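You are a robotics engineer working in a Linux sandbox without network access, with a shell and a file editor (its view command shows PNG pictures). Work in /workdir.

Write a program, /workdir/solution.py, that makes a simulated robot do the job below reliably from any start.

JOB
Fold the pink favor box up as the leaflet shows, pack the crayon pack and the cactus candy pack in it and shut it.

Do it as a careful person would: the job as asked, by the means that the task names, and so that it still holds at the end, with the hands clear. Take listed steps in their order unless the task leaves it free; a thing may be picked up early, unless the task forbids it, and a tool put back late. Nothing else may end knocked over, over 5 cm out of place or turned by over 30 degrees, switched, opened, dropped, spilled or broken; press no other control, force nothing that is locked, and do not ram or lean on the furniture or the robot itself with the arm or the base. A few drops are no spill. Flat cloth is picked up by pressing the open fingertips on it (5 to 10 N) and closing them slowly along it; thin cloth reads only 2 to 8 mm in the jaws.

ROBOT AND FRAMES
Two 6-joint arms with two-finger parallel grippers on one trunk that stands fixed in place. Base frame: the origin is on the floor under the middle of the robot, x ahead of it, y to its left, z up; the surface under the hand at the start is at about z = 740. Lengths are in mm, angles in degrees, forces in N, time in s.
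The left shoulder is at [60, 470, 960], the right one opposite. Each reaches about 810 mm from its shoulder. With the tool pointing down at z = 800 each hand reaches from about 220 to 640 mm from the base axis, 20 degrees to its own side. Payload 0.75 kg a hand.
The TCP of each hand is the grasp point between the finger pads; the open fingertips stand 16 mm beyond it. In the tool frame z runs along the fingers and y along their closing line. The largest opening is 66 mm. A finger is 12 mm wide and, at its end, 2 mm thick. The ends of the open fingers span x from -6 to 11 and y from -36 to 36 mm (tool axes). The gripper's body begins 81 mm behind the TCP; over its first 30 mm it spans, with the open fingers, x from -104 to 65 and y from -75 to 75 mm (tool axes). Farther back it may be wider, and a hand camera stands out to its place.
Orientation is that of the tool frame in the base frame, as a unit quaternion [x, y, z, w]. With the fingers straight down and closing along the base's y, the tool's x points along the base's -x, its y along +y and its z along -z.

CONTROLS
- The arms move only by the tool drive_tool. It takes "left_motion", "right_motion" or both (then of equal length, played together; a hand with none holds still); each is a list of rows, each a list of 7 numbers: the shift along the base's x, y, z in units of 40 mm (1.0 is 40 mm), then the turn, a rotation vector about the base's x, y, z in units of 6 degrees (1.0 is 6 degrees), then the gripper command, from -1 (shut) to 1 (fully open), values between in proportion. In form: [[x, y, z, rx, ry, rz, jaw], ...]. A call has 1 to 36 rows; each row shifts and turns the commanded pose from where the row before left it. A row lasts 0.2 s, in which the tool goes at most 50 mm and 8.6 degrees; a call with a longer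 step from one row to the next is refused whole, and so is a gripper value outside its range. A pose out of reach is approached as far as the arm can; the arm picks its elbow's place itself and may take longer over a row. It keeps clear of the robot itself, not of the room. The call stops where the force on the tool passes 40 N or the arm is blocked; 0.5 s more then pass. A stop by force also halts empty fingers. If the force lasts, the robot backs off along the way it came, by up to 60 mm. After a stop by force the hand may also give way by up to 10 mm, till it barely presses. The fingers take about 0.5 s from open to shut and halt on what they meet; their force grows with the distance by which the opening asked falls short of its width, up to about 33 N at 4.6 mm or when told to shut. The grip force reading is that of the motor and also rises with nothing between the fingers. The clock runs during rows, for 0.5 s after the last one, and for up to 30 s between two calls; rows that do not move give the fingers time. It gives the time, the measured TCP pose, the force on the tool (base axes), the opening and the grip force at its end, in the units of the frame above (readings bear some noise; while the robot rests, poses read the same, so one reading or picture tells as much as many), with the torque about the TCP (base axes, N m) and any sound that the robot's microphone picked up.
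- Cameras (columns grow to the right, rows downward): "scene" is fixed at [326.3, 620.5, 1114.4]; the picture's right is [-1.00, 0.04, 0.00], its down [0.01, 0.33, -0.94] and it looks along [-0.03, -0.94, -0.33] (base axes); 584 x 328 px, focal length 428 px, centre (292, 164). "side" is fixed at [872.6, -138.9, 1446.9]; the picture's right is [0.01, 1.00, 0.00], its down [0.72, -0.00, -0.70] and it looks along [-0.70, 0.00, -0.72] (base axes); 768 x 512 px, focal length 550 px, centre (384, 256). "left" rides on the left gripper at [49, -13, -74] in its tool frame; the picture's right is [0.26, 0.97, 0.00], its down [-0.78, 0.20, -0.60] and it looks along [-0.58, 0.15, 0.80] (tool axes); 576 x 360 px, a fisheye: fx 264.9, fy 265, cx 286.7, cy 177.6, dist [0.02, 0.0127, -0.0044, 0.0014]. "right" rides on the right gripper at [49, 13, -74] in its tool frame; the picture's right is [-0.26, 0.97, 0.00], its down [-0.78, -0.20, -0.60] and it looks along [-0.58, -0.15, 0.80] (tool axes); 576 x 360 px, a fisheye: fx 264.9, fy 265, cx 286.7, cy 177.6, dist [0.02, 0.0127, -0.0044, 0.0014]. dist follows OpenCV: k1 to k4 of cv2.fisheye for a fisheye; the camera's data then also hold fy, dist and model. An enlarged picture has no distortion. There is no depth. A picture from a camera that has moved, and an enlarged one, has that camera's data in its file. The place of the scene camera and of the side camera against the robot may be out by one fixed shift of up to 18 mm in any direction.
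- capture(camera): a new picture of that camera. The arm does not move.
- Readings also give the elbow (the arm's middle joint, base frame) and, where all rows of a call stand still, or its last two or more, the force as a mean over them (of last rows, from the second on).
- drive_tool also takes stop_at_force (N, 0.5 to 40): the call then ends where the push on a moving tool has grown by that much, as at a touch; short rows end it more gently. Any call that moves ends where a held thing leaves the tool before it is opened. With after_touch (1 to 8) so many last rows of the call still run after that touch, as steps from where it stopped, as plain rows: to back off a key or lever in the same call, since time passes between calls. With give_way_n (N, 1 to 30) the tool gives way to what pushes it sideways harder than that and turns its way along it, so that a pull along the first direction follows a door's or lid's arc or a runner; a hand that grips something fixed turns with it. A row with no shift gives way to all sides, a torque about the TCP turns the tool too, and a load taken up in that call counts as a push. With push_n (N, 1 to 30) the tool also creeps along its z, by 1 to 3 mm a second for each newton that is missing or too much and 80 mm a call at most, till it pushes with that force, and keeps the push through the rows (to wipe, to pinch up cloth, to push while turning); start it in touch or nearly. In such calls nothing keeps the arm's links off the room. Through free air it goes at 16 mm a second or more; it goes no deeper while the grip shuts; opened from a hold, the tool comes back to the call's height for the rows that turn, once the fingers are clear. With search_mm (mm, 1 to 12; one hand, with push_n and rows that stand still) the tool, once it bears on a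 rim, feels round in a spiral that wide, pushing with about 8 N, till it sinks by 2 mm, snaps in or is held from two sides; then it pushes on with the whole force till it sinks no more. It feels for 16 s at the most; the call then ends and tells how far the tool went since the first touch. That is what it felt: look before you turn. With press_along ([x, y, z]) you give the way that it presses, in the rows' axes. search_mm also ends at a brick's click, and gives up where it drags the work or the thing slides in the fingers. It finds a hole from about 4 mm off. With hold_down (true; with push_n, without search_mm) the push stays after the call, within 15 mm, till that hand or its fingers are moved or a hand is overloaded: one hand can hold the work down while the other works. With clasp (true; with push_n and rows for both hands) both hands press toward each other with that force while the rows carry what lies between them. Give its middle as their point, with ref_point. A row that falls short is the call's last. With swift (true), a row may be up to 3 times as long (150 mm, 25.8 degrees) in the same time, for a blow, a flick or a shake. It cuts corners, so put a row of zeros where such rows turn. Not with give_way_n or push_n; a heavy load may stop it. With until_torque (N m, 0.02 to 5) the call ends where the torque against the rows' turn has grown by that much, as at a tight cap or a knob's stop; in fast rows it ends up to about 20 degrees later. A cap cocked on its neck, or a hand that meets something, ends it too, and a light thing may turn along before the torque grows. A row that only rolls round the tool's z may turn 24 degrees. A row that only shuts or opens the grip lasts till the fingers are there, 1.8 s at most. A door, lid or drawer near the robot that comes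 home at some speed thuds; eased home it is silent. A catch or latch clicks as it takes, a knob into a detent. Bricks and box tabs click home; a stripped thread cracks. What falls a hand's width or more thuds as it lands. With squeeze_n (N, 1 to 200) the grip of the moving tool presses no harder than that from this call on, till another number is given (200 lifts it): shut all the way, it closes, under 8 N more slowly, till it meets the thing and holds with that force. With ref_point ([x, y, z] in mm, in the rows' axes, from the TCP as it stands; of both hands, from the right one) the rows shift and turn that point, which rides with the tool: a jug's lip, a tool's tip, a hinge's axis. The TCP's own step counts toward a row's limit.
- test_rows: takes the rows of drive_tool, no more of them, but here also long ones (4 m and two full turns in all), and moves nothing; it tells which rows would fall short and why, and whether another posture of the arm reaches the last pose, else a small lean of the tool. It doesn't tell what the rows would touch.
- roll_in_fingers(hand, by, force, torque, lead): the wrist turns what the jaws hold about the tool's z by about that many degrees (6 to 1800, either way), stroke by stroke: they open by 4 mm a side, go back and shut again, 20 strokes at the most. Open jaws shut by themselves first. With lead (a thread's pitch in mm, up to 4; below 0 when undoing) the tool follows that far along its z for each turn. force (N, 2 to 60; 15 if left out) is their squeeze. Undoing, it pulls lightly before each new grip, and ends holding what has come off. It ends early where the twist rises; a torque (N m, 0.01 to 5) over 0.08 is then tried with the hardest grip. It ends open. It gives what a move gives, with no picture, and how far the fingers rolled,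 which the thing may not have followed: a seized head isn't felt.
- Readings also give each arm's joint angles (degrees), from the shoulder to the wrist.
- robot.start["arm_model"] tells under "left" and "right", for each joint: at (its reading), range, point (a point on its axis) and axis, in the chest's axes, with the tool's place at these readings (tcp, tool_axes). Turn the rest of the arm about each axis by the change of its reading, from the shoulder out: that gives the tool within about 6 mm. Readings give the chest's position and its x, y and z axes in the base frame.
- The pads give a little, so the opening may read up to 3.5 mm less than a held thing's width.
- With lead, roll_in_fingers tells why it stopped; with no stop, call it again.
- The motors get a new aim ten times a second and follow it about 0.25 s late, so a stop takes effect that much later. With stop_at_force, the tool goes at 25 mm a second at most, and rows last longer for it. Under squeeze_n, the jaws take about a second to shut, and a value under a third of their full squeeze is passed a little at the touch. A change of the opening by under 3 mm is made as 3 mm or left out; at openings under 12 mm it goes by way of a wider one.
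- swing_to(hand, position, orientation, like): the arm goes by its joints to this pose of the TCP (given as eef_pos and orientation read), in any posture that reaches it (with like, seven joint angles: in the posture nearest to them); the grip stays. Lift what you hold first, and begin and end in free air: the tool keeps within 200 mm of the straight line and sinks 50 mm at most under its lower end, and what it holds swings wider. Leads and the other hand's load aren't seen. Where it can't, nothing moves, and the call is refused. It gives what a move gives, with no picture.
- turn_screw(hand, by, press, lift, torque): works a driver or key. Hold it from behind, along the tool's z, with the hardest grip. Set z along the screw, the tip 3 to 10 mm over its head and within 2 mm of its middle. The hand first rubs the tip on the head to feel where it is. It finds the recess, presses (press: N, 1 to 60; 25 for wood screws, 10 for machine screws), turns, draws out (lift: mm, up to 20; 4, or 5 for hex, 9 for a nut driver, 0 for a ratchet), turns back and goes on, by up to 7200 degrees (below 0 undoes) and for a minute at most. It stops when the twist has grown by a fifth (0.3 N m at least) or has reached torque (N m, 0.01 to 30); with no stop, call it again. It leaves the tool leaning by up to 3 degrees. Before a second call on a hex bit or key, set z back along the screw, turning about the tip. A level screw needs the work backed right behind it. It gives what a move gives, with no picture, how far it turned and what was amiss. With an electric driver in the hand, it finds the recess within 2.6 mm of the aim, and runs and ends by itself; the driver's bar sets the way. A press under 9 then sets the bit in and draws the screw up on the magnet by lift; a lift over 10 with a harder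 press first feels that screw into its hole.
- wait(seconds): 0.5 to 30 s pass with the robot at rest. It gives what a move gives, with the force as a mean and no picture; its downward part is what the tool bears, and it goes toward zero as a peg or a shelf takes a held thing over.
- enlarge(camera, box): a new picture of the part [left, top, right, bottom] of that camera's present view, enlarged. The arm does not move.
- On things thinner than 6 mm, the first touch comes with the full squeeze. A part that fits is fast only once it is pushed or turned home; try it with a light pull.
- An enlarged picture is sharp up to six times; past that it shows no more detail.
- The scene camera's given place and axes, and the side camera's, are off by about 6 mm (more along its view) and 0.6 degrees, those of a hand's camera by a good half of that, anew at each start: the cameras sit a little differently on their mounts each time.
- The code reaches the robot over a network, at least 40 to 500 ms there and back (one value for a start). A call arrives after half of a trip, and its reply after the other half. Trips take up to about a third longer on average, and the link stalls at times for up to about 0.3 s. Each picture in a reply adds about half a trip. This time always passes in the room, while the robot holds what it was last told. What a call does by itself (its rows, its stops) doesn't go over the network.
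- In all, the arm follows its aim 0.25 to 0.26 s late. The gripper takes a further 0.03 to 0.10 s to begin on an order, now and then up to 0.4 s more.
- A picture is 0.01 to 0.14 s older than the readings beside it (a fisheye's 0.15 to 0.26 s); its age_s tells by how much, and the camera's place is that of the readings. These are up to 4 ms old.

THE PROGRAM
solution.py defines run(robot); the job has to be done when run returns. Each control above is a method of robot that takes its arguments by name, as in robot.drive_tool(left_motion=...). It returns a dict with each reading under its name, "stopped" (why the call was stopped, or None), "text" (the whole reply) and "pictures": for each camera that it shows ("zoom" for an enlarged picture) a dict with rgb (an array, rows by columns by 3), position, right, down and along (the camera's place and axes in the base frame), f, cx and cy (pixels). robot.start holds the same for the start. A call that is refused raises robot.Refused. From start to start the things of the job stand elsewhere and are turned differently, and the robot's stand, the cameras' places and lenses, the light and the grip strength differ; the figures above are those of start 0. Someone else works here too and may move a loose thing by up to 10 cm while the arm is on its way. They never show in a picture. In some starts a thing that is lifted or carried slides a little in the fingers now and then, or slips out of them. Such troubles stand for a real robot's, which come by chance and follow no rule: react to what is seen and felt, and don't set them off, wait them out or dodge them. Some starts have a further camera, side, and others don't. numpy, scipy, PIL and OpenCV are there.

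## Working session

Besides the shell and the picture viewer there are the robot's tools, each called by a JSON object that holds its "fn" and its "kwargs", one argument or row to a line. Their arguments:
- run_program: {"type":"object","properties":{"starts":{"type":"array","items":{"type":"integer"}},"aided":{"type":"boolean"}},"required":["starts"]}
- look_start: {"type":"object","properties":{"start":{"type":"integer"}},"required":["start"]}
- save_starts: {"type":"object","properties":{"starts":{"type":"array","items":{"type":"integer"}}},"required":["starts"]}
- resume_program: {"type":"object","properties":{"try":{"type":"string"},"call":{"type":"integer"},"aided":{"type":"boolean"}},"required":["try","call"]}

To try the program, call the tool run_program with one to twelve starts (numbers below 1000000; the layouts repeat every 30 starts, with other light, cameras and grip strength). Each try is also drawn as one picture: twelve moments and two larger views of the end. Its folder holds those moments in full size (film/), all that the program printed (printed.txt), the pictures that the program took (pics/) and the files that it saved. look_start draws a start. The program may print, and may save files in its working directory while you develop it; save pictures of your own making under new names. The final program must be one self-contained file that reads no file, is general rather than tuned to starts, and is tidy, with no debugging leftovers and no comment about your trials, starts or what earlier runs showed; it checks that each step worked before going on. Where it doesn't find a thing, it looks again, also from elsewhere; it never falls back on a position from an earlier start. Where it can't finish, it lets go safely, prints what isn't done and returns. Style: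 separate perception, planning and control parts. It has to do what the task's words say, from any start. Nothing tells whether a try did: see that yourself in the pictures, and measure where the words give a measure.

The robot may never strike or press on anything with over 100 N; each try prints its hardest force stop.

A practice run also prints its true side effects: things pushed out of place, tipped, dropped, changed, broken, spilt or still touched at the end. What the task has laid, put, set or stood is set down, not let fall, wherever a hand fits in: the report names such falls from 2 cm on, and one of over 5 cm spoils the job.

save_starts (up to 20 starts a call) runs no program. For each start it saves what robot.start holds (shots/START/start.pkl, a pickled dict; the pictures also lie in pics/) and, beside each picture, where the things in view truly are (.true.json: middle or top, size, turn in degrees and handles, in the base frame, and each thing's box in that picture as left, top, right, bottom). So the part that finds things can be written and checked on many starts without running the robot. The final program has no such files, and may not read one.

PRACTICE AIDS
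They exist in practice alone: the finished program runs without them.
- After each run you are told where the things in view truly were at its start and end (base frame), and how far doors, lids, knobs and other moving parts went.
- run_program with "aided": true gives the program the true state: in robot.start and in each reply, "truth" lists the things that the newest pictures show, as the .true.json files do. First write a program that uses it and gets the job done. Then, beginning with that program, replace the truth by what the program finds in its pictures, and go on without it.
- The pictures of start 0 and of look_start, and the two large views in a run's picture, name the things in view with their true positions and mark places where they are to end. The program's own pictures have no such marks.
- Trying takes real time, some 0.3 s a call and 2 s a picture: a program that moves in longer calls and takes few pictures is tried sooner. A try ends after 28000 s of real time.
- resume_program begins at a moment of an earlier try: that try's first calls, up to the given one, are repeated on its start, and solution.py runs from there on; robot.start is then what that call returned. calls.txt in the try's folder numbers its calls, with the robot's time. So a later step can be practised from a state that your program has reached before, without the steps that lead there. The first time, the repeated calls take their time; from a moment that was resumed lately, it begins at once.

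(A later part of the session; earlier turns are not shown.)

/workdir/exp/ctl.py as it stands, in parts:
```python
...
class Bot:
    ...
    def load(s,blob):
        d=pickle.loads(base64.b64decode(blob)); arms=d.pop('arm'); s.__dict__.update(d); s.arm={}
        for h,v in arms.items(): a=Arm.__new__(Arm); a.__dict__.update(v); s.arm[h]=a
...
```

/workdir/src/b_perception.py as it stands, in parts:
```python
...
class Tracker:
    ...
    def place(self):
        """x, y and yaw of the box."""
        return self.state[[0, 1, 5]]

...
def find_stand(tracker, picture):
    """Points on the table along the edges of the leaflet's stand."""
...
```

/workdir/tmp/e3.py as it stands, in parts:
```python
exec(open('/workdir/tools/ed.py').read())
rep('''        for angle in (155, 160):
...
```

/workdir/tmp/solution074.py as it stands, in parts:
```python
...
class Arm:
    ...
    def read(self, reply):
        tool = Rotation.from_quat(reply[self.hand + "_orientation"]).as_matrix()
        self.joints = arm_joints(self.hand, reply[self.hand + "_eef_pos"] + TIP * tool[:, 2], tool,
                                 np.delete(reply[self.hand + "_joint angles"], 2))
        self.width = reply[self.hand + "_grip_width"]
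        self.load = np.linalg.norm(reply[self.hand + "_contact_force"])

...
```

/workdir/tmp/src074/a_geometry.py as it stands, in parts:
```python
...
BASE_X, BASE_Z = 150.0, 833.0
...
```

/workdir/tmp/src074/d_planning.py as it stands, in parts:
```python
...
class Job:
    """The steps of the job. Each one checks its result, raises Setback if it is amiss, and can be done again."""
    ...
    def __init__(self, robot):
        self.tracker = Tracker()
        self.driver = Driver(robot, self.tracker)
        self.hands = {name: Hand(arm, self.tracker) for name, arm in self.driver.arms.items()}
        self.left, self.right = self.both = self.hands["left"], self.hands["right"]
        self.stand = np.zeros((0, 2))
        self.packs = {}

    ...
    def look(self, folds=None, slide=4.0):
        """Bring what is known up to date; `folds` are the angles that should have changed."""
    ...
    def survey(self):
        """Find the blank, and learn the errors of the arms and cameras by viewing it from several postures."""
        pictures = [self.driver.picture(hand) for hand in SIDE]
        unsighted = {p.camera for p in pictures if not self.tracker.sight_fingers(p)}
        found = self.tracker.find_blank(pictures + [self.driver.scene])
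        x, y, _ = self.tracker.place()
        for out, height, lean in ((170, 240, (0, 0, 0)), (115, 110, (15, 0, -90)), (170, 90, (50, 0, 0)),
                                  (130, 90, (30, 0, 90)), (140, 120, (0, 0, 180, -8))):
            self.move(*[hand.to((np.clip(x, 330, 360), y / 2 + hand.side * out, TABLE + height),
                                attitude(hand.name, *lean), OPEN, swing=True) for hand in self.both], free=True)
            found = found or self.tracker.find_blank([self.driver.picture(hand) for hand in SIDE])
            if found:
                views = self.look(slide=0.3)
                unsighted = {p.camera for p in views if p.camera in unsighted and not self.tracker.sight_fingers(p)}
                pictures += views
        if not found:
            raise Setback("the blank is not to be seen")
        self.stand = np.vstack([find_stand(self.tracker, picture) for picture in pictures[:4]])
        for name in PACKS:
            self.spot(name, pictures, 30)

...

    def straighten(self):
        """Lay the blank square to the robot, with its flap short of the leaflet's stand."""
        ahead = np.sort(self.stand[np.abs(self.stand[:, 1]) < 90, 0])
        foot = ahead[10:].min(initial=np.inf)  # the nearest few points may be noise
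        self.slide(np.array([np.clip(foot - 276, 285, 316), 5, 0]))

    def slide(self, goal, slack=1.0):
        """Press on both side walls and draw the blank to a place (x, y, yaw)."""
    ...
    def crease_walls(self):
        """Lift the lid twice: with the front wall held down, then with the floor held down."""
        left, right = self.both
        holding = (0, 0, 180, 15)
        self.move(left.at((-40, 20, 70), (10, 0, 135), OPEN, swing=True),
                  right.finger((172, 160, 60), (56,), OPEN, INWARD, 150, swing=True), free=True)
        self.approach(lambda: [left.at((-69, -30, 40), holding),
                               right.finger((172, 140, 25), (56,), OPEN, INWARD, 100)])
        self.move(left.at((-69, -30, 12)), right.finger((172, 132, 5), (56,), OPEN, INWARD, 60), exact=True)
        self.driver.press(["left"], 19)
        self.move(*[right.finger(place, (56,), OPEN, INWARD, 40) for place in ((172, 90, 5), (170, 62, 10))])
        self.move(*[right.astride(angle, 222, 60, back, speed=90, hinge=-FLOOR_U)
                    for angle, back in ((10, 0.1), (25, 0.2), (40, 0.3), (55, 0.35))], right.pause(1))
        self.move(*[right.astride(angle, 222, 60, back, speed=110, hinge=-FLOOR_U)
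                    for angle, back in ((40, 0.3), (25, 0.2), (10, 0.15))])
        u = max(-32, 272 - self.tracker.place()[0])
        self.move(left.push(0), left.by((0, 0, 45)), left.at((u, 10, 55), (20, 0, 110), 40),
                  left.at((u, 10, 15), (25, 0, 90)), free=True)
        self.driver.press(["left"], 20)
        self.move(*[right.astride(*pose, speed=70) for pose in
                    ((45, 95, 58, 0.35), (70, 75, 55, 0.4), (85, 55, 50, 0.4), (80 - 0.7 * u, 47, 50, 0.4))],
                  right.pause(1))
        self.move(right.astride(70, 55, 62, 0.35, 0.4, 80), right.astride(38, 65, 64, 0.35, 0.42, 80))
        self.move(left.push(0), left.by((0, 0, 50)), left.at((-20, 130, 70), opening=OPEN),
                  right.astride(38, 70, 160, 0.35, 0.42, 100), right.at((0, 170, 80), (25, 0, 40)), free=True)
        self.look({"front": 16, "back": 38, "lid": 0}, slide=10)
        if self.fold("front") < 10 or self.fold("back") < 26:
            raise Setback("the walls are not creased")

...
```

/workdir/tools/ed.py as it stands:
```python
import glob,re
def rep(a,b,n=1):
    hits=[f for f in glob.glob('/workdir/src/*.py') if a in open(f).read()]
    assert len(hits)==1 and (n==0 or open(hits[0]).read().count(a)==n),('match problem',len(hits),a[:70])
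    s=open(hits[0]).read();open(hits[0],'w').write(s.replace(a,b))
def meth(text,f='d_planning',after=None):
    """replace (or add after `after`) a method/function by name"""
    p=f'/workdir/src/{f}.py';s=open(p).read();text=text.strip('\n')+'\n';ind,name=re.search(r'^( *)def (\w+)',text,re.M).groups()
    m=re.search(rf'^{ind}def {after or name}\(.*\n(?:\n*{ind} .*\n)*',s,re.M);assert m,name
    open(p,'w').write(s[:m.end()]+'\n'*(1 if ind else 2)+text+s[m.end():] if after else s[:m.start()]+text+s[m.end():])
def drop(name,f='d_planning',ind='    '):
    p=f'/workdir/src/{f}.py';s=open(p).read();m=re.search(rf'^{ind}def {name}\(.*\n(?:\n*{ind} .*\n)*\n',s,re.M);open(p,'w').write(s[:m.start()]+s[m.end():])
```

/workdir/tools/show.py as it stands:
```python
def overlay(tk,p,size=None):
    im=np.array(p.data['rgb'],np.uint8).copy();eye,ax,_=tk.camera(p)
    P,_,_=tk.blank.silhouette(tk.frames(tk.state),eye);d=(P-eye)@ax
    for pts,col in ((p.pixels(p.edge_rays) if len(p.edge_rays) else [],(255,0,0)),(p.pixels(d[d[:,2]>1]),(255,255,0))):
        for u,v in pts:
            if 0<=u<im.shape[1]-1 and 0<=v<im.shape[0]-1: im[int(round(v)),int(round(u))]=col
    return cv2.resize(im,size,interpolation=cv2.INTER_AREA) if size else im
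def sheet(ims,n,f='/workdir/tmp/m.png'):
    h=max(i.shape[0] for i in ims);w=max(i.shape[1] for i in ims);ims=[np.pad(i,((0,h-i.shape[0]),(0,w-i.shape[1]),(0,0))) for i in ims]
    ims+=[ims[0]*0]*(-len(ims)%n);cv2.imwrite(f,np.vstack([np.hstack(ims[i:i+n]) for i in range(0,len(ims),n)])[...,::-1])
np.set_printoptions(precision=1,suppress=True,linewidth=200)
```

```bash
cd /workdir && cat src/a_geometry.py src/c_control.py
```

```text
"""Fold the pink favor box, pack the crayons and the candy in it and shut it.

Parts: geometry (arms and box), perception (pictures to poses), control (poses to
rows) and planning (the steps of the job). Units: mm, degrees, N, s.
"""
import re
from contextlib import suppress
from itertools import product

import cv2
import numpy as np
from scipy.ndimage import map_coordinates
from scipy.spatial import cKDTree
from scipy.spatial.transform import Rotation

# =============================================================================
# Geometry
# =============================================================================

SIDE = {"left": 1, "right": -1}
TABLE = 740.0
UP = np.array([0.0, 0.0, 1.0])

UPPER_ARM = np.array([60.0, 0.0, 300.0])
FOREARM = 300.0
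TIP = 16.0  # from the TCP to the fingertips
HAND = 199.7 + TIP  # from the wrist to the fingertips
JOINT_LOW = np.array([-175, -104, 18, -175, -105, -175])
JOINT_HIGH = np.array([175, 70, 178, 175, 126, 175])
OPEN = 66.0


def cos(angle):
    return np.cos(np.radians(angle))


def sin(angle):
    return np.sin(np.radians(angle))


def unit(vectors):
    return vectors / (np.linalg.norm(vectors, axis=-1, keepdims=True) + 1e-12)


def rot_y(angle):
    c, s = cos(angle), sin(angle)
    return np.array([[c, 0, s], [0, 1, 0], [-s, 0, c]])


def rot_z(angle):
    c, s = cos(angle), sin(angle)
    return np.array([[c, -s, 0], [s, c, 0], [0, 0, 1]])


def rotation(vector):
    return Rotation.from_rotvec(vector, degrees=True).as_matrix()


def rotation_vector(matrix):
    return Rotation.from_matrix(matrix).as_rotvec(degrees=True)


def attitude(hand, out=0, back=0, turn=0, pitch=0):
    """Axes of a hand that points down, with its body leaning out to its side and away from the robot.

    At turn 0 the jaws close across and the camera is on the robot's side, at turn 90 it is outside.
    """
    s = SIDE[hand]
    return rot_y(pitch) @ rotation([-s * out, back, 0]) @ rot_z(-s * turn) @ np.diag([-1.0, 1.0, -1.0])


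def shoulder(hand):
    return np.array([60.0, 470.0 * SIDE[hand], 960.0])


def arm_chain(hand, joints):
    """Fingertip position, tool axes, joint axes and joint places at these joint angles."""
    s = -SIDE[hand]
    base = rot_z(s * joints[0])
    upper = base @ rot_y(joints[1])
    fore = upper @ rot_y(joints[2])
    roll = fore @ rot_z(s * joints[3])
    pitch = roll @ rot_y(joints[4])
    tool = pitch @ rot_z(s * joints[5])
    root = shoulder(hand)
    elbow = root + upper @ UPPER_ARM
    wrist = elbow + fore[:, 2] * FOREARM
    axes = np.array([s * UP, base[:, 1], base[:, 1], s * fore[:, 2], roll[:, 1], s * tool[:, 2]])
    return wrist + tool[:, 2] * HAND, tool, axes, np.array([root, root, elbow, wrist, wrist, wrist])


def arm_joints(hand, tip, tool, like=None):
    """Joint angles for a fingertip pose: nearest to `like`, or else with the wrist bent down."""
    s = -SIDE[hand]
    wrist = tip - tool[:, 2] * HAND - shoulder(hand)
    reach, upper = np.linalg.norm(wrist), np.linalg.norm(UPPER_ARM)
    kink = np.degrees(np.arctan2(UPPER_ARM[0], UPPER_ARM[2]))
    at_shoulder, at_elbow = np.degrees(np.arccos(np.clip([
        (upper ** 2 + reach ** 2 - FOREARM ** 2) / (2 * upper * reach),
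        (reach ** 2 - upper ** 2 - FOREARM ** 2) / (2 * upper * FOREARM)], -1, 1)))
    heading = np.degrees(np.arctan2(wrist[1], wrist[0]))
    lift = np.degrees(np.arctan2(np.hypot(*wrist[:2]), wrist[2])) - at_shoulder - kink
    bend = at_elbow + kink
    m = (rot_z(heading) @ rot_y(lift + bend)).T @ tool
    options = [np.r_[s * heading, lift, bend, np.degrees([
        s * np.arctan2(f * m[1, 2], f * m[0, 2]),
        f * np.arccos(np.clip(m[2, 2], -1, 1)),
        s * np.arctan2(f * m[2, 1], -f * m[2, 0])])] for f in (1, -1)]
    return options[0] if like is None else min(options, key=lambda q: np.abs(q - like).sum())


def gravity_torque(hand, joints):
    """Rough torque (N m) that the arm's weight puts on each joint."""
    _, tool, axes, places = arm_chain(hand, joints)
    torque = np.zeros(6)
    for mass, centre, n in ((0.8, (places[1] + 2 * places[2]) / 3, 2),
                            (0.7, (places[2] + places[3]) / 2, 3),
                            (0.8, places[3] + 85 * tool[:, 2], 5)):
        lever = (centre - places[:n]) / 1000
        torque[:n] += 9.81 * mass * (axes[:n, 1] * lever[:, 0] - axes[:n, 0] * lever[:, 1])
    return torque


# Outermost points of a gripper, in tool axes from the fingertips, and the upper front edge of the robot's base.
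HULL = np.array([(x, s * y, z) for s in (1, -1) for x, y, z in (
    (8, 35, 0), (-24, 58, -58), (24, 58, -58), (-35, 75, -100), (29, 75, -100),
    (64, 24, -95), (-104, 26, -106), (-117, 26, -130), (-37, 38, -245))])
BASE_X, BASE_Z = 150.0, 833.0


def room(hand, tip, tool, stand):
    """Least margin (about mm) of a pose to the arm's limits, the robot's base and the leaflet's stand."""
    joints, hull = arm_joints(hand, tip, tool), tip + HULL @ tool.T
    margins = [594 - np.linalg.norm(tip - HAND * tool[:, 2] - shoulder(hand)),
               3 * np.minimum(joints - JOINT_LOW, JOINT_HIGH - joints).min() - 24,
               3 * joints[4] - 45,
               np.linalg.norm(np.maximum(hull[:, ::2] - (BASE_X, BASE_Z), 0), axis=1).min() - 40]
    for x, y, z in hull:
        margins.append(stand[np.abs(stand[:, 1] - y) < 25, 0].min(initial=np.inf) + 0.3 * (z - TABLE) - x - 12)
    return min(margins)


# The box frame has its origin under the floor's middle, u toward the lid and v to the left.
HALF_CARD = 1.4
FLOOR_U, FLOOR_V, WALL = 56.5, 88.3, 55.0


def cut_blank():
    """Panel name -> parent, hinge place and heading in the parent, outline (along, across)."""
    def mirrored(half):
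        return half + [(a, -b) for a, b in half[::-1]]

    ear = [(0, 2.5), (48.2, 2.5), (52, 6.5), (52, 36.1), (27, 50.3), (0, 51.9)]
    wing = [(0, 1.4), (8.1, 3), (15.2, 6.6), (23.6, 13.7), (30.8, 21.9), (38.2, 33.2),
            (46, 46.7), (46, 85.1), (0, 102)]
    inner = [(0, 53.3), (52.4, 50.7), (52.4, 41), (55.4, 38.5), (55.4, 20.8), (52.4, 17.8)]
    front = [(0, 85), (54.2, 85), (54.2, 10.5), (49, 9.1), (45.2, 5.3), (43.8, 0.1)]
    tuck = [(0, 72.2), (26, 72.2), (33.2, 71), (40.8, 65.8), (45.4, 58.7), (46.9, 51)]
    panels = {
        "floor": (None, (0, 0), 0, mirrored([(-FLOOR_U, FLOOR_V), (FLOOR_U, FLOOR_V)])),
        "front": ("floor", (-FLOOR_U, 0), 180, mirrored(front)),
        "back": ("floor", (FLOOR_U, 0), 0, mirrored([(0, 85), (55.1, 85)])),
        "lid": ("back", (55.1, 0), 0, mirrored([(0, 77.3), (109.4, 77.3)])),
        "tuck": ("lid", (109.4, 0), 0, mirrored(tuck))}
    for side, s in SIDE.items():
        panels.update({
            f"{side} front ear": ("front", (0, -85 * s), -90 * s, [(a, s * b) for a, b in ear]),
            f"{side} back ear": ("back", (0, 85 * s), 90 * s, [(a, -s * b) for a, b in ear]),
            f"{side} outer": ("floor", (0, FLOOR_V * s), 90 * s, mirrored([(0, 57.6), (WALL, 57.6)])),
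            f"{side} top": (f"{side} outer", (WALL, 0), 0, mirrored([(0, 53.6), (6.8, 53.3)])),
            f"{side} inner": (f"{side} top", (6.8, 0), 0, mirrored(inner)),
            f"{side} wing": ("lid", (0, 76.6 * s), 90 * s, [(a, -s * b) for a, b in wing])})
    return panels


PANELS = cut_blank()
HINGES = list(PANELS)[1:]


def panel_frames(angles, origin=np.zeros(3), axes=np.eye(3)):
    """Origin and axes (along, across, inward normal) of each panel at these fold angles."""
    frames = {"floor": (origin + HALF_CARD * axes[:, 2], axes)}
    for name in HINGES:
        parent, place, heading, _ = PANELS[name]
        point, turn = frames[parent]
        frames[name] = (point + turn[:, :2] @ place, turn @ rot_z(heading) @ rot_y(-angles.get(name, 0)))
    return frames


def outer_face(name, along, across, angles, gap=0.0):
    """Point (box frame) that lies `gap` off the outer face of a panel."""
    point, axes = panel_frames(angles)[name]
    return point + axes @ [along, across, -HALF_CARD - gap]


# Pack name -> the hand on its side, length, width, height.
PACKS = {"crayon pack": ("left", 92.0, 46.0, 18.0), "candy pack": ("right", 80.0, 50.0, 20.0)}


# =============================================================================
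# Control
# =============================================================================

class Setback(Exception):
    """A step did not go as planned."""


class Key:
    """A waypoint for the middle of a hand's fingertips. What is left out stays as it is.

    `force` is a push to be kept up, `rows` a fixed duration; with `swing` the
    wrist turns by its joints and not by the shortest way.
    """

    def __init__(self, hand, position=None, axes=None, opening=None, speed=150, force=None, rows=None, swing=False):
        self.hand, self.position, self.axes, self.opening, self.force = hand, position, axes, opening, force
        self.speed, self.rows, self.swing = speed, rows, swing


class Arm:
    """Turns true fingertip poses into rows, making up for the joints' errors, friction and softness."""

    STIFFNESS = np.array([120, 330, 300, 30, 55, 20.0])  # N m per radian
    WORTH_TRIMMING = np.array([0.07, 0.07, 0.1, 0.4, 0.25, 0.6])

    def __init__(self, hand, reply, tracker):
        self.hand, self.tracker = hand, tracker
        self.sent_opening, self.pressing = OPEN, False
        self.heading = np.zeros(6)
        # How far the command leads the reading: friction and sag of each joint, and an offset of the pose.
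        self.lag = np.r_[0.15, 0.9, 0.5, 0.15, 0.2, 0.15, 0, -0.07, 0, 0, 0, 0, np.zeros(6)]
        self.lag_covariance = np.diag(np.r_[0.1, 0.25, 0.2, 0.1, 0.1, 0.1, 0, 0.04, 0.06, 0.3, 0.3, 0, [0] * 6] ** 2)
        self.read(reply)
        self.restart()

    def read(self, reply):
        tool = Rotation.from_quat(reply[self.hand + "_orientation"]).as_matrix()
        self.joints = arm_joints(self.hand, reply[self.hand + "_eef_pos"] + TIP * tool[:, 2], tool,
                                 np.delete(reply[self.hand + "_joint angles"], 2))
        self.width = reply[self.hand + "_grip_width"]
        self.load = np.linalg.norm(reply[self.hand + "_contact_force"])

    def restart(self):
        """Take the measured pose as the commanded one, as the robot does after a stop."""
        self.sent = self._tcp(self.joints)
        self.stay()
        self.lag[12:], self.lag_covariance[12:], self.lag_covariance[:, 12:] = 0, 0, 0
        self.lag_covariance[12:, 12:] = np.diag([12, 12, 25, 0.4, 0.4, 0.4])

    def stay(self):
        """Drop the rows that were not sent and aim at where the hand is."""
        self.command, self.opening, self.target = self.sent, self.sent_opening, self.joints
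        self.force, self.residue = np.zeros(3), np.zeros(6)

    def confirm(self, rows):
        """Note the rows that the robot has played."""
        for row in np.array(rows):
            self.sent, self.sent_opening = self._advance(self.sent, row), (row[6] + 1) * OPEN / 2

    @staticmethod
    def _advance(pose, row):
        return pose[0] + 40 * row[:3], rotation(6 * row[3:6]) @ pose[1]

    def _tcp(self, joints):
        tip, tool = arm_chain(self.hand, joints)[:2]
        return tip - TIP * tool[:, 2], tool

    def _error(self, joints):
        return self.tracker.joint_error(self.hand, joints, self.heading)

    def aim(self):
        """Where the fingertips are meant to be, and the tool's axes there."""
        return arm_chain(self.hand, self.target + self._error(self.target))[:2]

    def pose(self):
        """Where the fingertips truly are, and the tool's axes there."""
        return arm_chain(self.hand, self.joints + self._error(self.joints))[:2]

    def miss(self):
        return self.pose()[0] - self.aim()[0]

    def _swing(self, start, tool, end, end_tool):
        """Tool axes along a straight way on which the wrist's joints turn evenly."""
        first, last = arm_joints(self.hand, start, tool), arm_joints(self.hand, end, end_tool)
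        count = int(np.abs(last - first).max() / 15) + 1
        for share in np.arange(1, count + 1) / count:
            joints = first + (last - first) * share
            for _ in range(4):
                tip, _, axes, places = arm_chain(self.hand, joints)
                slope = np.cross(axes[:3], tip - places[:3])
                miss = start + (end - start) * share - tip
                joints[:3] += np.degrees(np.linalg.solve(slope @ slope.T + 400 * np.eye(3), slope @ miss))
            yield share, arm_chain(self.hand, joints)[1]

    def path(self, keys):
        """One pose for each row of a smooth way through the keys."""
        position, tool = self.aim()
        times, values, tools = [0.0], [np.r_[position, self.opening, self.force]], [tool]
        for key in keys:
            start, end = values[-1], values[-1].copy()
            for part, value in ((slice(0, 3), key.position), (3, key.opening), (slice(4, 7), key.force)):
                if value is not None:
                    end[part] = value
            end_tool = tools[-1] if key.axes is None else key.axes
            turns = list(self._swing(start[:3], tools[-1], end[:3], end_tool)) if key.swing else [(1, end_tool)]
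            for share, tool in turns:
                step = start + (end - start) * share - values[-1]
                times.append(times[-1] + (key.rows or max(
                    0.02, np.linalg.norm(step[:3]) / (0.2 * key.speed), abs(step[3]) / 20,
                    np.linalg.norm(step[4:]) / 14, np.linalg.norm(rotation_vector(tool @ tools[-1].T)) / 7)))
                values.append(values[-1] + step)
                tools.append(tool)
        pace = np.ones(int(np.ceil(times[-1] + 2.6)))
        pace[0], pace[-3:] = 0.5, (0.55, 0.27, 0.08)
        poses = []
        for time in np.cumsum(pace) / pace.sum() * times[-1]:
            i = min(np.searchsorted(times, time), len(times) - 1) - 1
            share = (time - times[i]) / (times[i + 1] - times[i])
            poses.append((values[i] + (values[i + 1] - values[i]) * share,
                          rotation(rotation_vector(tools[i + 1] @ tools[i].T) * share) @ tools[i]))
        return poses

    def row(self, values, tool):
        """The row that leads to the next pose of a path."""
        joints = arm_joints(self.hand, values[:3], tool, self.target)
        nearly = joints - self._error(self.target)
        step = joints - self._error(nearly) - self.target
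        self.heading = np.clip(self.heading + step / 0.15, -1, 1)
        self.residue *= np.exp(-np.abs(step).max() / 12)
        self.target, self.opening, self.force = joints - self._error(nearly), values[3], values[4:]
        self.pressing = self.force.any()
        tip, _, axes, places = arm_chain(self.hand, joints)
        flex = np.degrees(np.cross(axes, tip - places) @ self.force / 1000 / self.STIFFNESS)
        lead = self.lag[:6] * self.heading + self.lag[6:12] * gravity_torque(self.hand, joints) + self.residue
        position, tool = self._tcp(np.clip(self.target + lead + flex, JOINT_LOW + 2, JOINT_HIGH - 2))
        shift = np.round((position + self.lag[12:15] - self.command[0]) / 40, 2)
        turn = np.round(rotation_vector(rotation(self.lag[15:]) @ tool @ self.command[1].T) / 6, 2)
        row = np.r_[shift, turn, np.clip(2 * self.opening / OPEN - 1, -1, 1)]
        self.command = self._advance(self.command, row)
        return row

    def learn(self):
        """Update the lag from where the arm has come to rest in free air."""
        position, tool = self._tcp(self.joints)
        axes, places = arm_chain(self.hand, self.joints)[2:]
        slope = np.r_[np.radians(np.cross(axes, position - places)).T, axes.T]
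        lead = np.r_[self.command[0] - position, rotation_vector(self.command[1] @ tool.T)]
        design = np.c_[slope * self.heading, slope * gravity_torque(self.hand, self.joints), np.eye(6)]
        noise = slope @ np.diag(np.square([0.15, 0.4, 0.3, 0.6, 0.6, 0.6])) @ slope.T + 0.05 * np.eye(6)
        cross = self.lag_covariance @ design.T
        gain = cross @ np.linalg.inv(design @ cross + noise)
        self.lag += gain @ (lead - design @ self.lag)
        self.lag_covariance -= gain @ cross.T
        self.residue = np.linalg.solve(slope.T @ slope + 0.01 * np.eye(6), slope.T @ (lead - design @ self.lag))

    def trim(self):
        """Turn round the joints that have gone too far."""
        miss = self.target - self.joints
        back = (np.abs(miss) > self.WORTH_TRIMMING) & (np.sign(miss) != self.heading)
        self.heading[back], self.residue[back] = np.sign(miss[back]), 0


class Driver:
    """Moves both arms and takes pictures."""

    ROWS_PER_CALL = 36
    # Card has slid in the jaws, or a hand has come to the edge of the margin round the base.
    HARMLESS = r"held thing|body; short by 1?\d\.\d mm"

    def __init__(self, robot, tracker):
        self.robot = robot
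        self.arms = {hand: Arm(hand, robot.start, tracker) for hand in SIDE}
        self.scene = Picture("scene", robot.start["pictures"]["scene"])
        self.heard = ""

    def _rows(self, paths):
        """Rows along the paths, and for each row the number of its pose."""
        rows, numbers = {hand: [] for hand in paths}, []
        for i in range(max(map(len, paths.values()))):
            step = {hand: self.arms[hand].row(*path[min(i, len(path) - 1)]) for hand, path in paths.items()}
            parts = 1 + int(max(max(np.linalg.norm(r[:3]) / 1.2, np.linalg.norm(r[3:6]) / 1.39) for r in step.values()))
            numbers += [i] * parts
            for hand, row in step.items():
                for part in np.diff(np.round(np.linspace(np.zeros(6), row[:6], parts + 1), 2), axis=0):
                    rows[hand].append(np.round(np.r_[part, row[6]], 2).tolist())
        return rows, numbers

    def _send(self, rows, options):
        """Play one call's rows; returns how many were played, and why not all of them."""
        try:
            reply = self.robot.drive_tool(**{hand + "_motion": rows[hand] for hand in rows}, **options)
        except self.robot.Refused as refusal:
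            return 0, f"a move was refused: {refusal}"
        self.heard += str(reply.get("heard") or "")
        short = {hand: f"{name} in {reply[name]}"
                 for hand in SIDE for name in reply if f"{hand} hand out of reach" in name}
        reason = reply["stopped"] or "; ".join(short.values())
        last = re.search(r"row (\d+)", reason)
        played = int(last.group(1)) if last else self.ROWS_PER_CALL
        for hand, arm in self.arms.items():
            arm.read(reply)
            arm.confirm(rows.get(hand, [])[:played])
            if reply["stopped"] or hand in short:
                arm.restart()
        return played, reason

    def _play(self, paths, options, stops=3):
        """Follow the paths, and take them up again after a few stops that do no harm."""
        rows, numbers = self._rows(paths)
        holds = {hand: arm.path([Key(hand)]) for hand, arm in self.arms.items() if hand not in paths}
        for first in range(0, len(numbers), self.ROWS_PER_CALL):
            played, reason = self._send({hand: rows[hand][first:][:self.ROWS_PER_CALL] for hand in rows}, options)
            if reason:
                for hand in paths:
                    self.arms[hand].stay()
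                if not stops:
                    raise Setback(reason)
                done = numbers[min(first + played, len(numbers)) - 1]
                rest = {**holds, **{hand: path[done + 1:] + 3 * path[-1:] for hand, path in paths.items()}}
                if not re.search(self.HARMLESS, reason):
                    self._play(self._ease(rest, reason), options, stops - 1)
                self._play(rest, options, stops - 1)
                return

    def _ease(self, paths, reason):
        """Lighten the push of an overloaded hand, and return gentle ways back to the paths."""
        pushing = [hand for hand in SIDE if f"({hand} hand): the force" in reason and paths[hand][0][0][4:].any()]
        if not pushing:
            raise Setback(reason)
        for hand in pushing:
            paths[hand] = [(np.r_[values[:4], 0.7 * values[4:]], tool) for values, tool in paths[hand]]
        return {hand: self.arms[hand].path([Key(hand, values[:3], tool, speed=60), Key(hand, force=values[4:])])
                for hand, ((values, tool), *_) in paths.items()}

    def move(self, *keys, free=False, exact=False, **options):
        """Move the hands through their keys. With `free` they end in free air; `exact` then trims the miss."""
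        hands = [hand for hand in SIDE if any(key.hand == hand for key in keys)]
        self._play({hand: self.arms[hand].path([key for key in keys if key.hand == hand]) for hand in hands}, options)
        for hand in hands if free or exact else []:
            self.arms[hand].learn()
        off = [hand for hand in hands if exact and np.linalg.norm(self.arms[hand].miss()) > 2]
        if off:
            for hand in off:
                self.arms[hand].trim()
            self.move(*map(Key, off))

    def press(self, hands, force, height=2 * HALF_CARD):
        """Lower the fingertips onto a level surface and keep pressing on it."""
        arms, keys = [self.arms[hand] for hand in hands], []
        for arm in arms:
            position, tool = arm.aim()
            position[2] = TABLE + height + abs(tool[2, 1]) * arm.opening / 2 + 5 * abs(tool[2, 0])
            keys += [Key(arm.hand, position, speed=50), Key(arm.hand, rows=1), Key(arm.hand, force=-force * UP)]
        self.move(*keys)
        keys = [Key(arm.hand, arm.aim()[0] + arm.miss() * UP, speed=50) for arm in arms if arm.miss()[2] < -3]
        if keys:
            self.move(*keys)

    def picture(self, hand, data=None):
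        arm = self.arms[hand]
        return Picture(hand, data or self.robot.capture(camera=hand)["pictures"][hand],
                       (arm.joints.copy(), arm.heading.copy()))

    def scene_picture(self, point, radius):
        """The scene camera's view of what lies within `radius` of a point."""
        ray = (point - self.scene.position) @ self.scene.axes
        middle, half = self.scene.pixels(ray[None])[0], radius * self.scene.focal * (1, 0.7) / ray[2]
        size = np.array(self.scene.table.shape[::-1])
        box = np.r_[np.clip(middle - half, 0, size - 40), np.clip(middle + half, 40, size)]
        return Picture("scene", self.robot.enlarge(camera="scene", box=box.astype(int).tolist())["pictures"]["zoom"])
```

```bash
cd /workdir && cmp solution.py tmp/solution074.py && echo same; cat tools/ld.py tools/dry_extra.py; cat > tmp/t28.py <<'EOF'
exec(open('/workdir/tools/ld.py').read())
import pickle
d=pickle.load(open('/workdir/runs/075_start28/ck022.pkl','rb'))
print(type(d))
try: print(d.keys())
except Exception as e: print(d)
EOF
python3 tmp/t28.py; cat tools/dev.py
```

```text
same
import os,glob,pickle,sys,time
os.environ['OMP_NUM_THREADS']='1'
exec(compile(''.join(open(f).read() for f in sorted(glob.glob('/workdir/src/*.py'))),'sol','exec'));exec(open('/workdir/tools/show.py').read())
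def look(f):
    r=pickle.load(open(f,'rb'));tk=Tracker();tk.__dict__.update(r['before'])
    return r,tk,[Picture(c,dict(d,rgb=cv2.imdecode(d['png'],1)),p) for c,d,p in r['pics']]
area_in_box=lambda *a:4000
Driver.heard=property(lambda s:'click click',lambda s,v:0)
_fw=Job.fold_wings
class Wd(float):
    def __lt__(s,o): return o>2
    def __gt__(s,o): return o<10
_pl=Driver._play
def _p2(s,*a):
    _pl(s,*a)
    for x in s.arms.values(): x.width=Wd(x.width)
_p2.__code__=_p2.__code__.replace(co_name='_play'); Driver._play=_p2
_st=Job.steps
def again(s,l): s.tracker.expect({'lid':l,'left wing':103,'right wing':103,'tuck':60}); print('again',l); s.shut_lid()
Job.steps=lambda s:_st(s)+[('',again,s,25),('',again,s,50)]
<class 'dict'>
dict_keys(['job', 'tracker', 'arms', 'driver', 'n', 'last', 'scene', 'size', 'step'])

# ---------------- dev hooks (never in the final program)
import pickle, base64, sys, time, zlib, copy, traceback
np.set_printoptions(precision=1, suppress=True, linewidth=200)
LOGF=open('log.txt','w')
def log(*a): print(*a,file=LOGF,flush=True)
def f0(v): return ','.join(str(int(round(x))) for x in v)
SHORT={n:{'front':'F','back':'B','lid':'L','tuck':'T'}.get(n) or ''.join(w[0] for w in n.split()) for n in HINGES}
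def true_name(n):
    return 'pink favor box '+{'front':'front wall','back':'back wall','tuck':'tuck flap'}.get(n,n).replace('outer','outer wall').replace('inner','inner wall').replace(' top',' wall top').replace(' wing',' lid wing')
class Spy:
    def __init__(s,r): s.r=r; s.start=r.start; s.Refused=r.Refused; s.n=0; s.T={}; s.last=r.start; s.shown={}; s.t=0; s.note(r.start)
    def note(s,x):
        s.T.update({t['name']:t for t in x.get('truth') or []}); s.t=x.get('time_s',s.t)
    def __getattr__(s,name):
        def call(**kw):
            try: x=getattr(s.r,name)(**kw)
            except s.Refused as e: log('  !! REFUSED',str(e)[:200]); raise
            s.n+=1; s.note(x)
            if 'left_eef_pos' in x:
                s.last=x
                ex={k:v for k,v in x.items() if v and not k.startswith(('left_','right_','chest','time','text','truth','stops so','stopped in','pictures')) and 'allow' not in k}
                if ex: log('  !!',str(ex)[:150])
            return x
        return call
    def box(s):
        b=s.T.get('pink favor box'); return None if b is None else np.array([*b['centre'][:2],(b['yaw']+270)%360-180])
    def folds(s): return {n:s.T[true_name(n)]['now'] for n in HINGES if true_name(n) in s.T}
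    def changes(s):
        o=[];v={SHORT[n]:np.array([a]) for n,a in s.folds().items()}
        if s.box() is not None: v['box']=s.box(); v['tilt']=np.array([s.T['pink favor box']['tilt']])
        for n in ('crayon pack','cactus candy pack'):
            if n in s.T: v[n[:3]]=np.array([*s.T[n]['centre'],s.T[n]['yaw'],s.T[n]['tilt']])
        for k,a in v.items():
            if np.abs(a-s.shown.get(k,0)).max()>1.5: o.append(f'{k}={f0(a)}'); s.shown[k]=a
        return ' '.join(o)
def where():
    f=sys._getframe(2)
    while f.f_code.co_name in('move','press','approach','look','_move','<listcomp>'): f=f.f_back
    return f'{f.f_code.co_name[:11]}+{f.f_lineno-f.f_code.co_firstlineno}'
def inbox(tk,p,h): x,y,a=tk.place(); return (p-[x,y,TABLE])@rot_z(a)*[1,SIDE[h],1]
_m0=Driver.move
def _move(s,*keys,**kw):
    inner=sys._getframe(1).f_code is _m0.__code__
    try: _m0(s,*keys,**kw)
    finally:
        if not inner:
            o=[]
            for h,a in s.arms.items():
                if any(k.hand==h for k in keys):
                    R=rot_z(a.tracker.place()[2])*[1,SIDE[h],1];F=np.array(s.robot.last[h+'_contact_force'])
                    o.append(f'{h[0]} {f0(inbox(a.tracker,a.pose()[0],h))} e{f0(a.miss()@R)}'+(f' F{f0(F@R)}' if np.linalg.norm(F)>20 else '')+(f' w{a.width}' if abs(a.width-a.opening)>(1.4 if a.opening<60 else 3) else ''))
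            log(f'#{s.robot.n} {where()}',*o,'|',s.robot.changes())
Driver.move=_move
Tracker.spread=lambda s,name:np.sqrt(np.diag(s.covariance)[s.FOLDS][HINGES.index(name)])
LOOKS=[];SPY=[None]
_u0=Tracker.update
def _update(s,pictures,*a,**k):
    spy=SPY[0];rec=dict(n=spy.n,where=where(),before=copy.deepcopy({x:y for x,y in s.__dict__.items() if x!='blank'}),args=(a,k),truth=(spy.box(),spy.folds()),T=dict(spy.T),
        pics=[(p.camera,{**{x:y for x,y in p.data.items() if x!='rgb'},'png':cv2.imencode('.png',np.asarray(p.data['rgb'],np.uint8))[1]},p.posture) for p in pictures])
    tips=lambda:[inbox(s,arm_chain(p.camera,p.posture[0]+s.joint_error(p.camera,*p.posture))[0],p.camera) for p in pictures if p.posture is not None]
    t0=tips(); r=_u0(s,pictures,*a,**k); pickle.dump(rec,open(f'look{spy.n:03d}.pkl','wb'))
    o=[f'{SHORT[n]}={s.fold(n):.0f}~{s.spread(n):.0f}'+(f'({spy.folds()[n]:.0f})' if n in spy.folds() else '') for i,n in enumerate(HINGES)
       if abs(s.fold(n)-rec['before']['state'][6+i])>3 or rec['before']['covariance'][6+i,6+i]>100 or abs(s.fold(n)-spy.folds().get(n,s.fold(n)))>6]
    log(f'  LOOK{spy.n} {r[0]:.0f}/{r[1]:.2f}','d',*[f0(b-c) for b,c in zip(tips(),t0)],'box',f0(s.place()-(0 if spy.box() is None else spy.box())),*o,'|',spy.changes())
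    return r
Tracker.update=_update
def snapshot(job):
    plain=lambda o,skip:{k:v for k,v in o.__dict__.items() if k not in skip}
    return dict(job=plain(job,('tracker','driver','hands','left','right','both')),tracker=plain(job.tracker,('blank',)),
        arms={h:plain(a,('tracker',)) for h,a in job.driver.arms.items()},driver=plain(job.driver,('robot','arms','scene')),n=job.driver.robot.n,
        last={k:v for k,v in job.driver.robot.last.items() if k.startswith(('left_','right_'))},scene={k:v for k,v in job.driver.scene.data.items() if k!='rgb'},size=job.driver.scene.table.shape)
_i0,_s0,_r0=Job.__init__,Job.steps,run
def _init(job,robot):
    _i0(job,robot)
    if BLOB:
        d=BLOB; job.__dict__.update(d['job']); job.tracker.__dict__.update(d['tracker']); job.driver.__dict__.update(d['driver']); robot.n=d['n']
        for h,a in job.driver.arms.items(): a.__dict__.update(d['arms'][h])
class Halt(BaseException): pass
def _steps(job):
    def wrap(i,f):
        def g(*a):
            spy=job.driver.robot
            if SETBACKS[0]>MAXSET: raise Halt
            pickle.dump(dict(snapshot(job),step=i),open(f'ck{spy.n:03d}.pkl','wb')); log(f'== {i} {f.__name__} call {spy.n} t={spy.t:.0f} real={time.time()-T0:.0f}')
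            if i>LAST: raise Halt
            try: f(*a)
            except Setback as e:
                log('  SETBACK',str(e)[:90]); print(i,f.__name__,str(e)[:60]); SETBACKS[0]+=1
                if SETBACKS[0]>MAXSET: pickle.dump(dict(snapshot(job),step=i),open(f'ck{spy.n:03d}.pkl','wb')); raise Halt
                raise
        return g
    return [(w,wrap(i,f),*a) for i,(w,f,*a) in enumerate(_s0(job))][BLOB['step'] if BLOB else 0:]
Job.__init__,Job.steps=_init,_steps
T0=time.time();SETBACKS=[0]
def run(robot):
    spy=SPY[0]=Spy(robot)
    if BLOB: spy.last=spy.start={**BLOB['last'],'pictures':{'scene':dict(BLOB['scene'],rgb=np.zeros((*BLOB['size'],3),np.uint8))}}
    try: _r0(spy)
    except Halt: pass
    except Exception: log(traceback.format_exc()); print('CRASH')
    log(f'END t={spy.t:.0f} real={time.time()-T0:.0f}',spy.changes())
```

```bash
cd /workdir && cat > tmp/t28.py <<'EOF'
exec(open('/workdir/tools/ld.py').read())
import pickle
d=pickle.load(open('/workdir/runs/075_start28/ck022.pkl','rb'))
st=d['job']['stand'];print(st.shape)
ahead=np.sort(st[np.abs(st[:,1])<90,0]);print(ahead[:15].round(), ahead[10:].min(initial=np.inf))
print(st[:,0].min(),st[:,1].min(),st[:,1].max())
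S=pickle.load(open('/workdir/tmp/stand.pkl','rb'))
for k in sorted(S):
    s=S[k];a=np.sort(s[np.abs(s[:,1])<90,0]);print(k,round(a[10:].min(initial=999)),end='; ')
EOF
python3 tmp/t28.py; ls shots | tr '\n' ' '; cat tools/tr.py; tail -30 runs/075_start28/log.txt
```

```text
(1376, 2)
[719. 720. 720. 720. 721. 721. 721. 721. 721. 721. 721. 722. 722. 722. 722.] 721.4802471113017
709.5798627229271 -232.70811883857039 216.40902675954544
0 584; 1 691; 2 662; 3 570; 4 672; 5 617; 6 591; 7 584; 8 675; 9 691; 10 628; 11 628; 12 585; 13 676; 14 624; 15 675; 16 647; 17 620; 18 648; 19 659; 0 1 10 11 12 13 14 15 16 17 18 19 2 3 300 301 302 303 304 305 306 307 308 309 310 311 312 313 314 315 316 317 318 319 330 331 332 333 334 335 336 337 338 339 340 341 342 343 344 345 346 347 348 349 360 361 362 363 364 365 366 367 368 369 370 371 372 373 374 375 376 377 378 379 390 391 392 393 394 395 396 397 398 399 4 400 401 402 403 404 405 406 407 408 409 5 6 7 8 9 import json,pickle,glob
def truth(s):
    T={}
    for f in glob.glob(f'/workdir/shots/{s}/pics/*.true.json'):
        d=json.load(open(f))
        for t in d['things']: T[t['name']]=t
    return T
def start(s): return pickle.load(open(f'/workdir/shots/{s}/start.pkl','rb'))
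  LOOK61 1876/0.97 d -13,0,0 1,0,0 box 5,-2,0 | 
== 3 pry_wing call 61 t=101 real=113
#62 pry_wing+6 l 178,61,45 e0,1,0 r 178,97,52 e0,1,1 | 
  LOOK65 1493/0.97 d 0,0,-1 -1,-1,0 box 6,-2,-1 | 
#67 pry_wing+6 l 180,61,45 e2,2,-1 r 178,96,50 e0,-1,-1 | 
#69 pry_wing+8 l 180,61,13 e2,1,1 r 177,97,15 e-1,1,-1 | 
#70 pry_wing+9 r 177,98,5 e-1,2,-1 | 
#71 pry_wing+10 l 180,61,8 e2,1,2 | 
#72 pry_wing+12 l 183,55,7 e5,13,2 F-14,15,21 r 179,97,5 e1,7,0 F-15,17,8 | box=320,-1,-3
#73 pry_wing+13 r 178,73,42 e0,2,-4 | rw=20 box=322,-5,-2
#74 pry_wing+14 l 173,45,45 e-5,3,-11 r 166,126,82 e-2,0,-4 | box=321,-8,-2
  LOOK77 1554/0.97 d -3,9,1 -8,-9,1 box 5,-2,0 rw=20~1(20) | 
== 4 crease_walls call 77 t=123 real=140
#78 crease_wall+4 l -41,22,68 e-1,2,-2 r 173,141,87 e1,-1,-1 | 
#79 crease_wall+6 l -69,-30,42 e0,0,2 r 171,122,52 e-1,1,0 | 
  LOOK82 1042/0.99 d 1,1,0 -1,-1,0 box 5,-2,0 | 
#83 crease_wall+6 l -69,-31,41 e0,-1,1 r 172,121,52 e0,-1,0 | 
#85 crease_wall+8 l -70,-29,12 e-2,1,-1 r 174,112,34 e2,-2,2 | 
#86 crease_wall+9 l -69,-31,5 e0,-1,1 F0,-1,20 | 
#87 crease_wall+10 r 170,44,36 e0,1,-1 | rw=28 tilt=5
#88 crease_wall+11 r 45,62,195 e0,3,-6 | F=-7 B=15 L=6 rw=22 box=301,-9,-1 tilt=45
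#89 crease_wall+13 r 152,43,67 e-1,-1,0 | F=-16 B=-6 L=-3 box=312,-9,-1 tilt=28
#90 crease_wall+16 l -30,11,16 e2,1,1 | F=-3 B=2 L=1 box=314,-6,-1 tilt=11
#91 crease_wall+18 l -30,12,6 e2,2,1 F7,-9,20 | B=16 L=8 tilt=0
#92 crease_wall+19 r 25,66,52 e7,2,2 | B=87 L=1
#93 crease_wall+22 r 86,60,64 e-1,-1,0 | B=40
#94 crease_wall+23 l -20,130,71 e0,0,1 r -2,172,79 e-2,2,-1 | 
  LOOK97 1345/0.98 d 10,-4,1 5,3,0 box 5,-1,0 F=16~20(-3) B=40~1(40) L=0~1(1) | 
== 5 fold_front call 97 t=165 real=198
END t=165 real=198 
```

View /workdir/runs/075_start28/film.png

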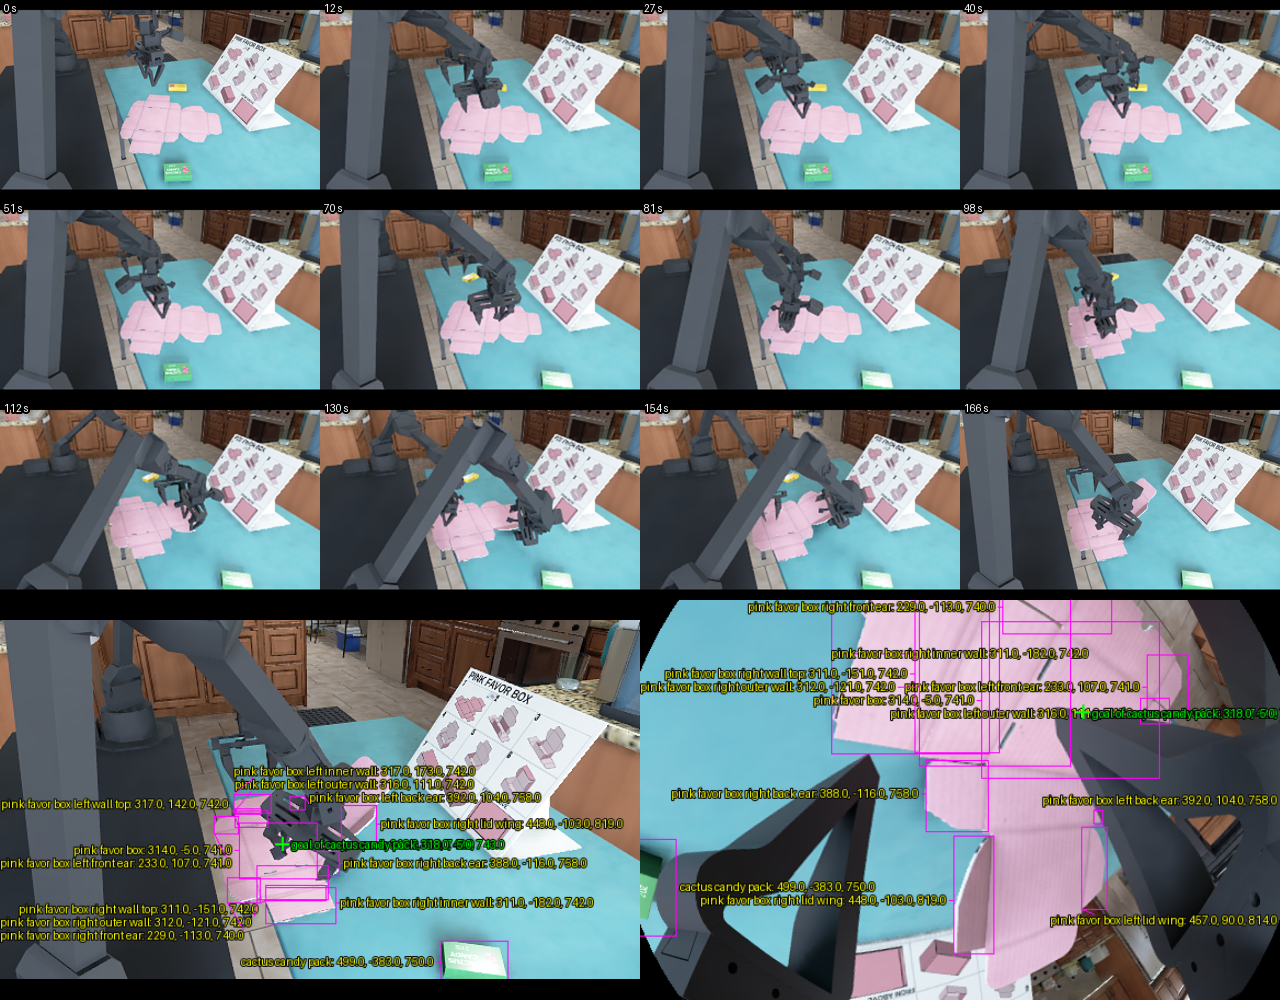

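```bash
cd /workdir && cat > tmp/e1.py <<'EOF'
exec(open('/workdir/tools/ed.py').read())
rep("""        self.stand = np.zeros((0, 2))
""","""        self.stand, self.table_edge = np.zeros((0, 2)), BASE_X
""")
rep("""        self.stand = np.vstack([find_stand(self.tracker, picture) for picture in pictures[:4]])
""","""        self.stand = np.vstack([find_stand(self.tracker, picture) for picture in pictures[:4]])
        self.table_edge = min(find_table_edge(self.tracker, picture) for picture in pictures)
""")
meth('''
    def straighten(self):
        """Lay the blank square to the robot: its flap short of the leaflet's stand, its front crease on the table."""
        ahead = np.sort(self.stand[np.abs(self.stand[:, 1]) < 90, 0])
        foot = ahead[10:].min(initial=np.inf)  # the nearest few points may be noise
        self.slide(np.array([np.clip(foot - 276, 285, np.clip(self.table_edge + 90, 316, 360)), 5, 0]))
''')
rep('self.look({"front": 16, "back": 38, "lid": 0}, slide=10)','self.look({"front": 8, "back": 38, "lid": 0}, slide=10)')
EOF
python3 tmp/e1.py
cat >> tools/dry_extra.py <<'EOF'
find_table_edge=lambda *a:float(os.environ.get('EDGE',200))
EOF
for e in 200 245 255 263 270; do echo EDGE $e; EDGE=$e python3 tools/dry2.py 2 5 1 & wait; done
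```

```text
EDGE 200
start 1
  crease_walls+11 l.wrist|r.tip=3 l.wrist|r.fing=3
EDGE 245
start 1
  crease_walls+11 l.wrist|r.tip=3 l.wrist|r.fing=3
EDGE 255
start 1
  pry_wing+8 r.J2=5
  pry_wing+9 r.J2=4
  pry_wing+10 r.J2=4
  pry_wing+12 r.J2=3
  pry_wing+13 r.J3=-7 r.reach=-3 r.J2=-0
  pry_wing+14 r.reach=0 r.J2=1
  crease_walls+11 l.wrist|r.tip=3 l.wrist|r.fing=3
EDGE 263
start 1
  pry_wing+12 r.J2=6
  pry_wing+13 r.J2=4 r.reach=5
  pry_wing+14 r.J2=6
  crease_walls+11 l.wrist|r.tip=3 l.wrist|r.fing=3
EDGE 270
start 1
  pry_wing+8 r.J2=6
  pry_wing+9 r.J2=5
  pry_wing+10 r.J2=5
  pry_wing+12 r.J2=4
  pry_wing+13 r.reach=-1 r.J2=-0
  pry_wing+14 r.reach=3 r.J2=3
  crease_walls+11 l.wrist|r.tip=3 l.wrist|r.fing=3Traceback (most recent call last):
  File "/workdir/tools/dry2.py", line 54, in <module>
    f(*a);clear=c0;PK.update(job.packs)
    ~^^^^
  File "sol", line 1312, in crease_walls
Setback: the walls are not creased
Traceback (most recent call last):
  File "/workdir/tools/dry2.py", line 54, in <module>
    f(*a);clear=c0;PK.update(job.packs)
    ~^^^^
  File "sol", line 1312, in crease_walls
Setback: the walls are not creased
Traceback (most recent call last):
  File "/workdir/tools/dry2.py", line 54, in <module>
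    f(*a);clear=c0;PK.update(job.packs)
    ~^^^^
  File "sol", line 1312, in crease_walls
Setback: the walls are not creased
Traceback (most recent call last):
  File "/workdir/tools/dry2.py", line 54, in <module>
    f(*a);clear=c0;PK.update(job.packs)
    ~^^^^
  File "sol", line 1312, in crease_walls
Setback: the walls are not creased
Traceback (most recent call last):
  File "/workdir/tools/dry2.py", line 54, in <module>
    f(*a);clear=c0;PK.update(job.packs)
    ~^^^^
  File "sol", line 1312, in crease_walls
Setback: the walls are not creased
```

```bash
cd /workdir && cat > tmp/e2.py <<'EOF'
exec(open('/workdir/tools/ed.py').read())
meth('''
    def straighten(self):
        """Lay the blank square to the robot, with its flap short of the leaflet's stand."""
        ahead = np.sort(self.stand[np.abs(self.stand[:, 1]) < 90, 0])
        foot = ahead[10:].min(initial=np.inf)  # the nearest few points may be noise
        self.slide(np.array([np.clip(foot - 276, 285, 316), 5, 0]))
''')
rep("""        holding = (0, 0, 180, 15)
""","""        holding = (0, 0, 180, 15)
        if self.tracker.place()[0] < self.table_edge + 82:  # the front wall needs the table under it
            self.slide(np.array([min(self.table_edge + 95, self.WORKPLACE[0]), 0, 0]))
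""")
EOF
python3 tmp/e2.py
cat >> tools/dry_extra.py <<'EOF'
_lk=Job.look
Job.look=lambda s,folds=None,**k:_lk(s,{n:16 if (n,a)==('front',8) else a for n,a in (folds or {}).items()},**k)
EOF
for e in 200 245 263 280; do (EDGE=$e python3 tools/dry2.py 2 5 1 > tmp/dry_$e.txt 2>&1) & done; wait; tail -n 12 tmp/dry_2??.txt; grep -n "table_edge" src/*.py
```

```text
==> tmp/dry_200.txt <==
start 1
  crease_walls+13 l.wrist|r.tip=3 l.wrist|r.fing=3
  t 177

==> tmp/dry_245.txt <==
start 1
  crease_walls+13 l.wrist|r.tip=3 l.wrist|r.fing=3
  t 194

==> tmp/dry_263.txt <==
start 1
  crease_walls+13 l.wrist|r.tip=3 l.wrist|r.fing=3
  t 195

==> tmp/dry_280.txt <==
start 1
  crease_walls+11 l.J2=6
  crease_walls+12 l.J2=6
  crease_walls+13 l.wrist|r.tip=3 l.wrist|r.fing=3 l.J2=6
  crease_walls+15 l.J2=6
  crease_walls+18 l.J2=6
  t 182
src/b_perception.py:426:def find_table_edge(tracker, picture):
src/d_planning.py:96:        self.stand, self.table_edge = np.zeros((0, 2)), BASE_X
src/d_planning.py:208:        self.table_edge = min(find_table_edge(self.tracker, picture) for picture in pictures)
src/d_planning.py:375:        if self.tracker.place()[0] < self.table_edge + 82:  # the front wall needs the table under it
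src/d_planning.py:376:            self.slide(np.array([min(self.table_edge + 95, self.WORKPLACE[0]), 0, 0]))
```

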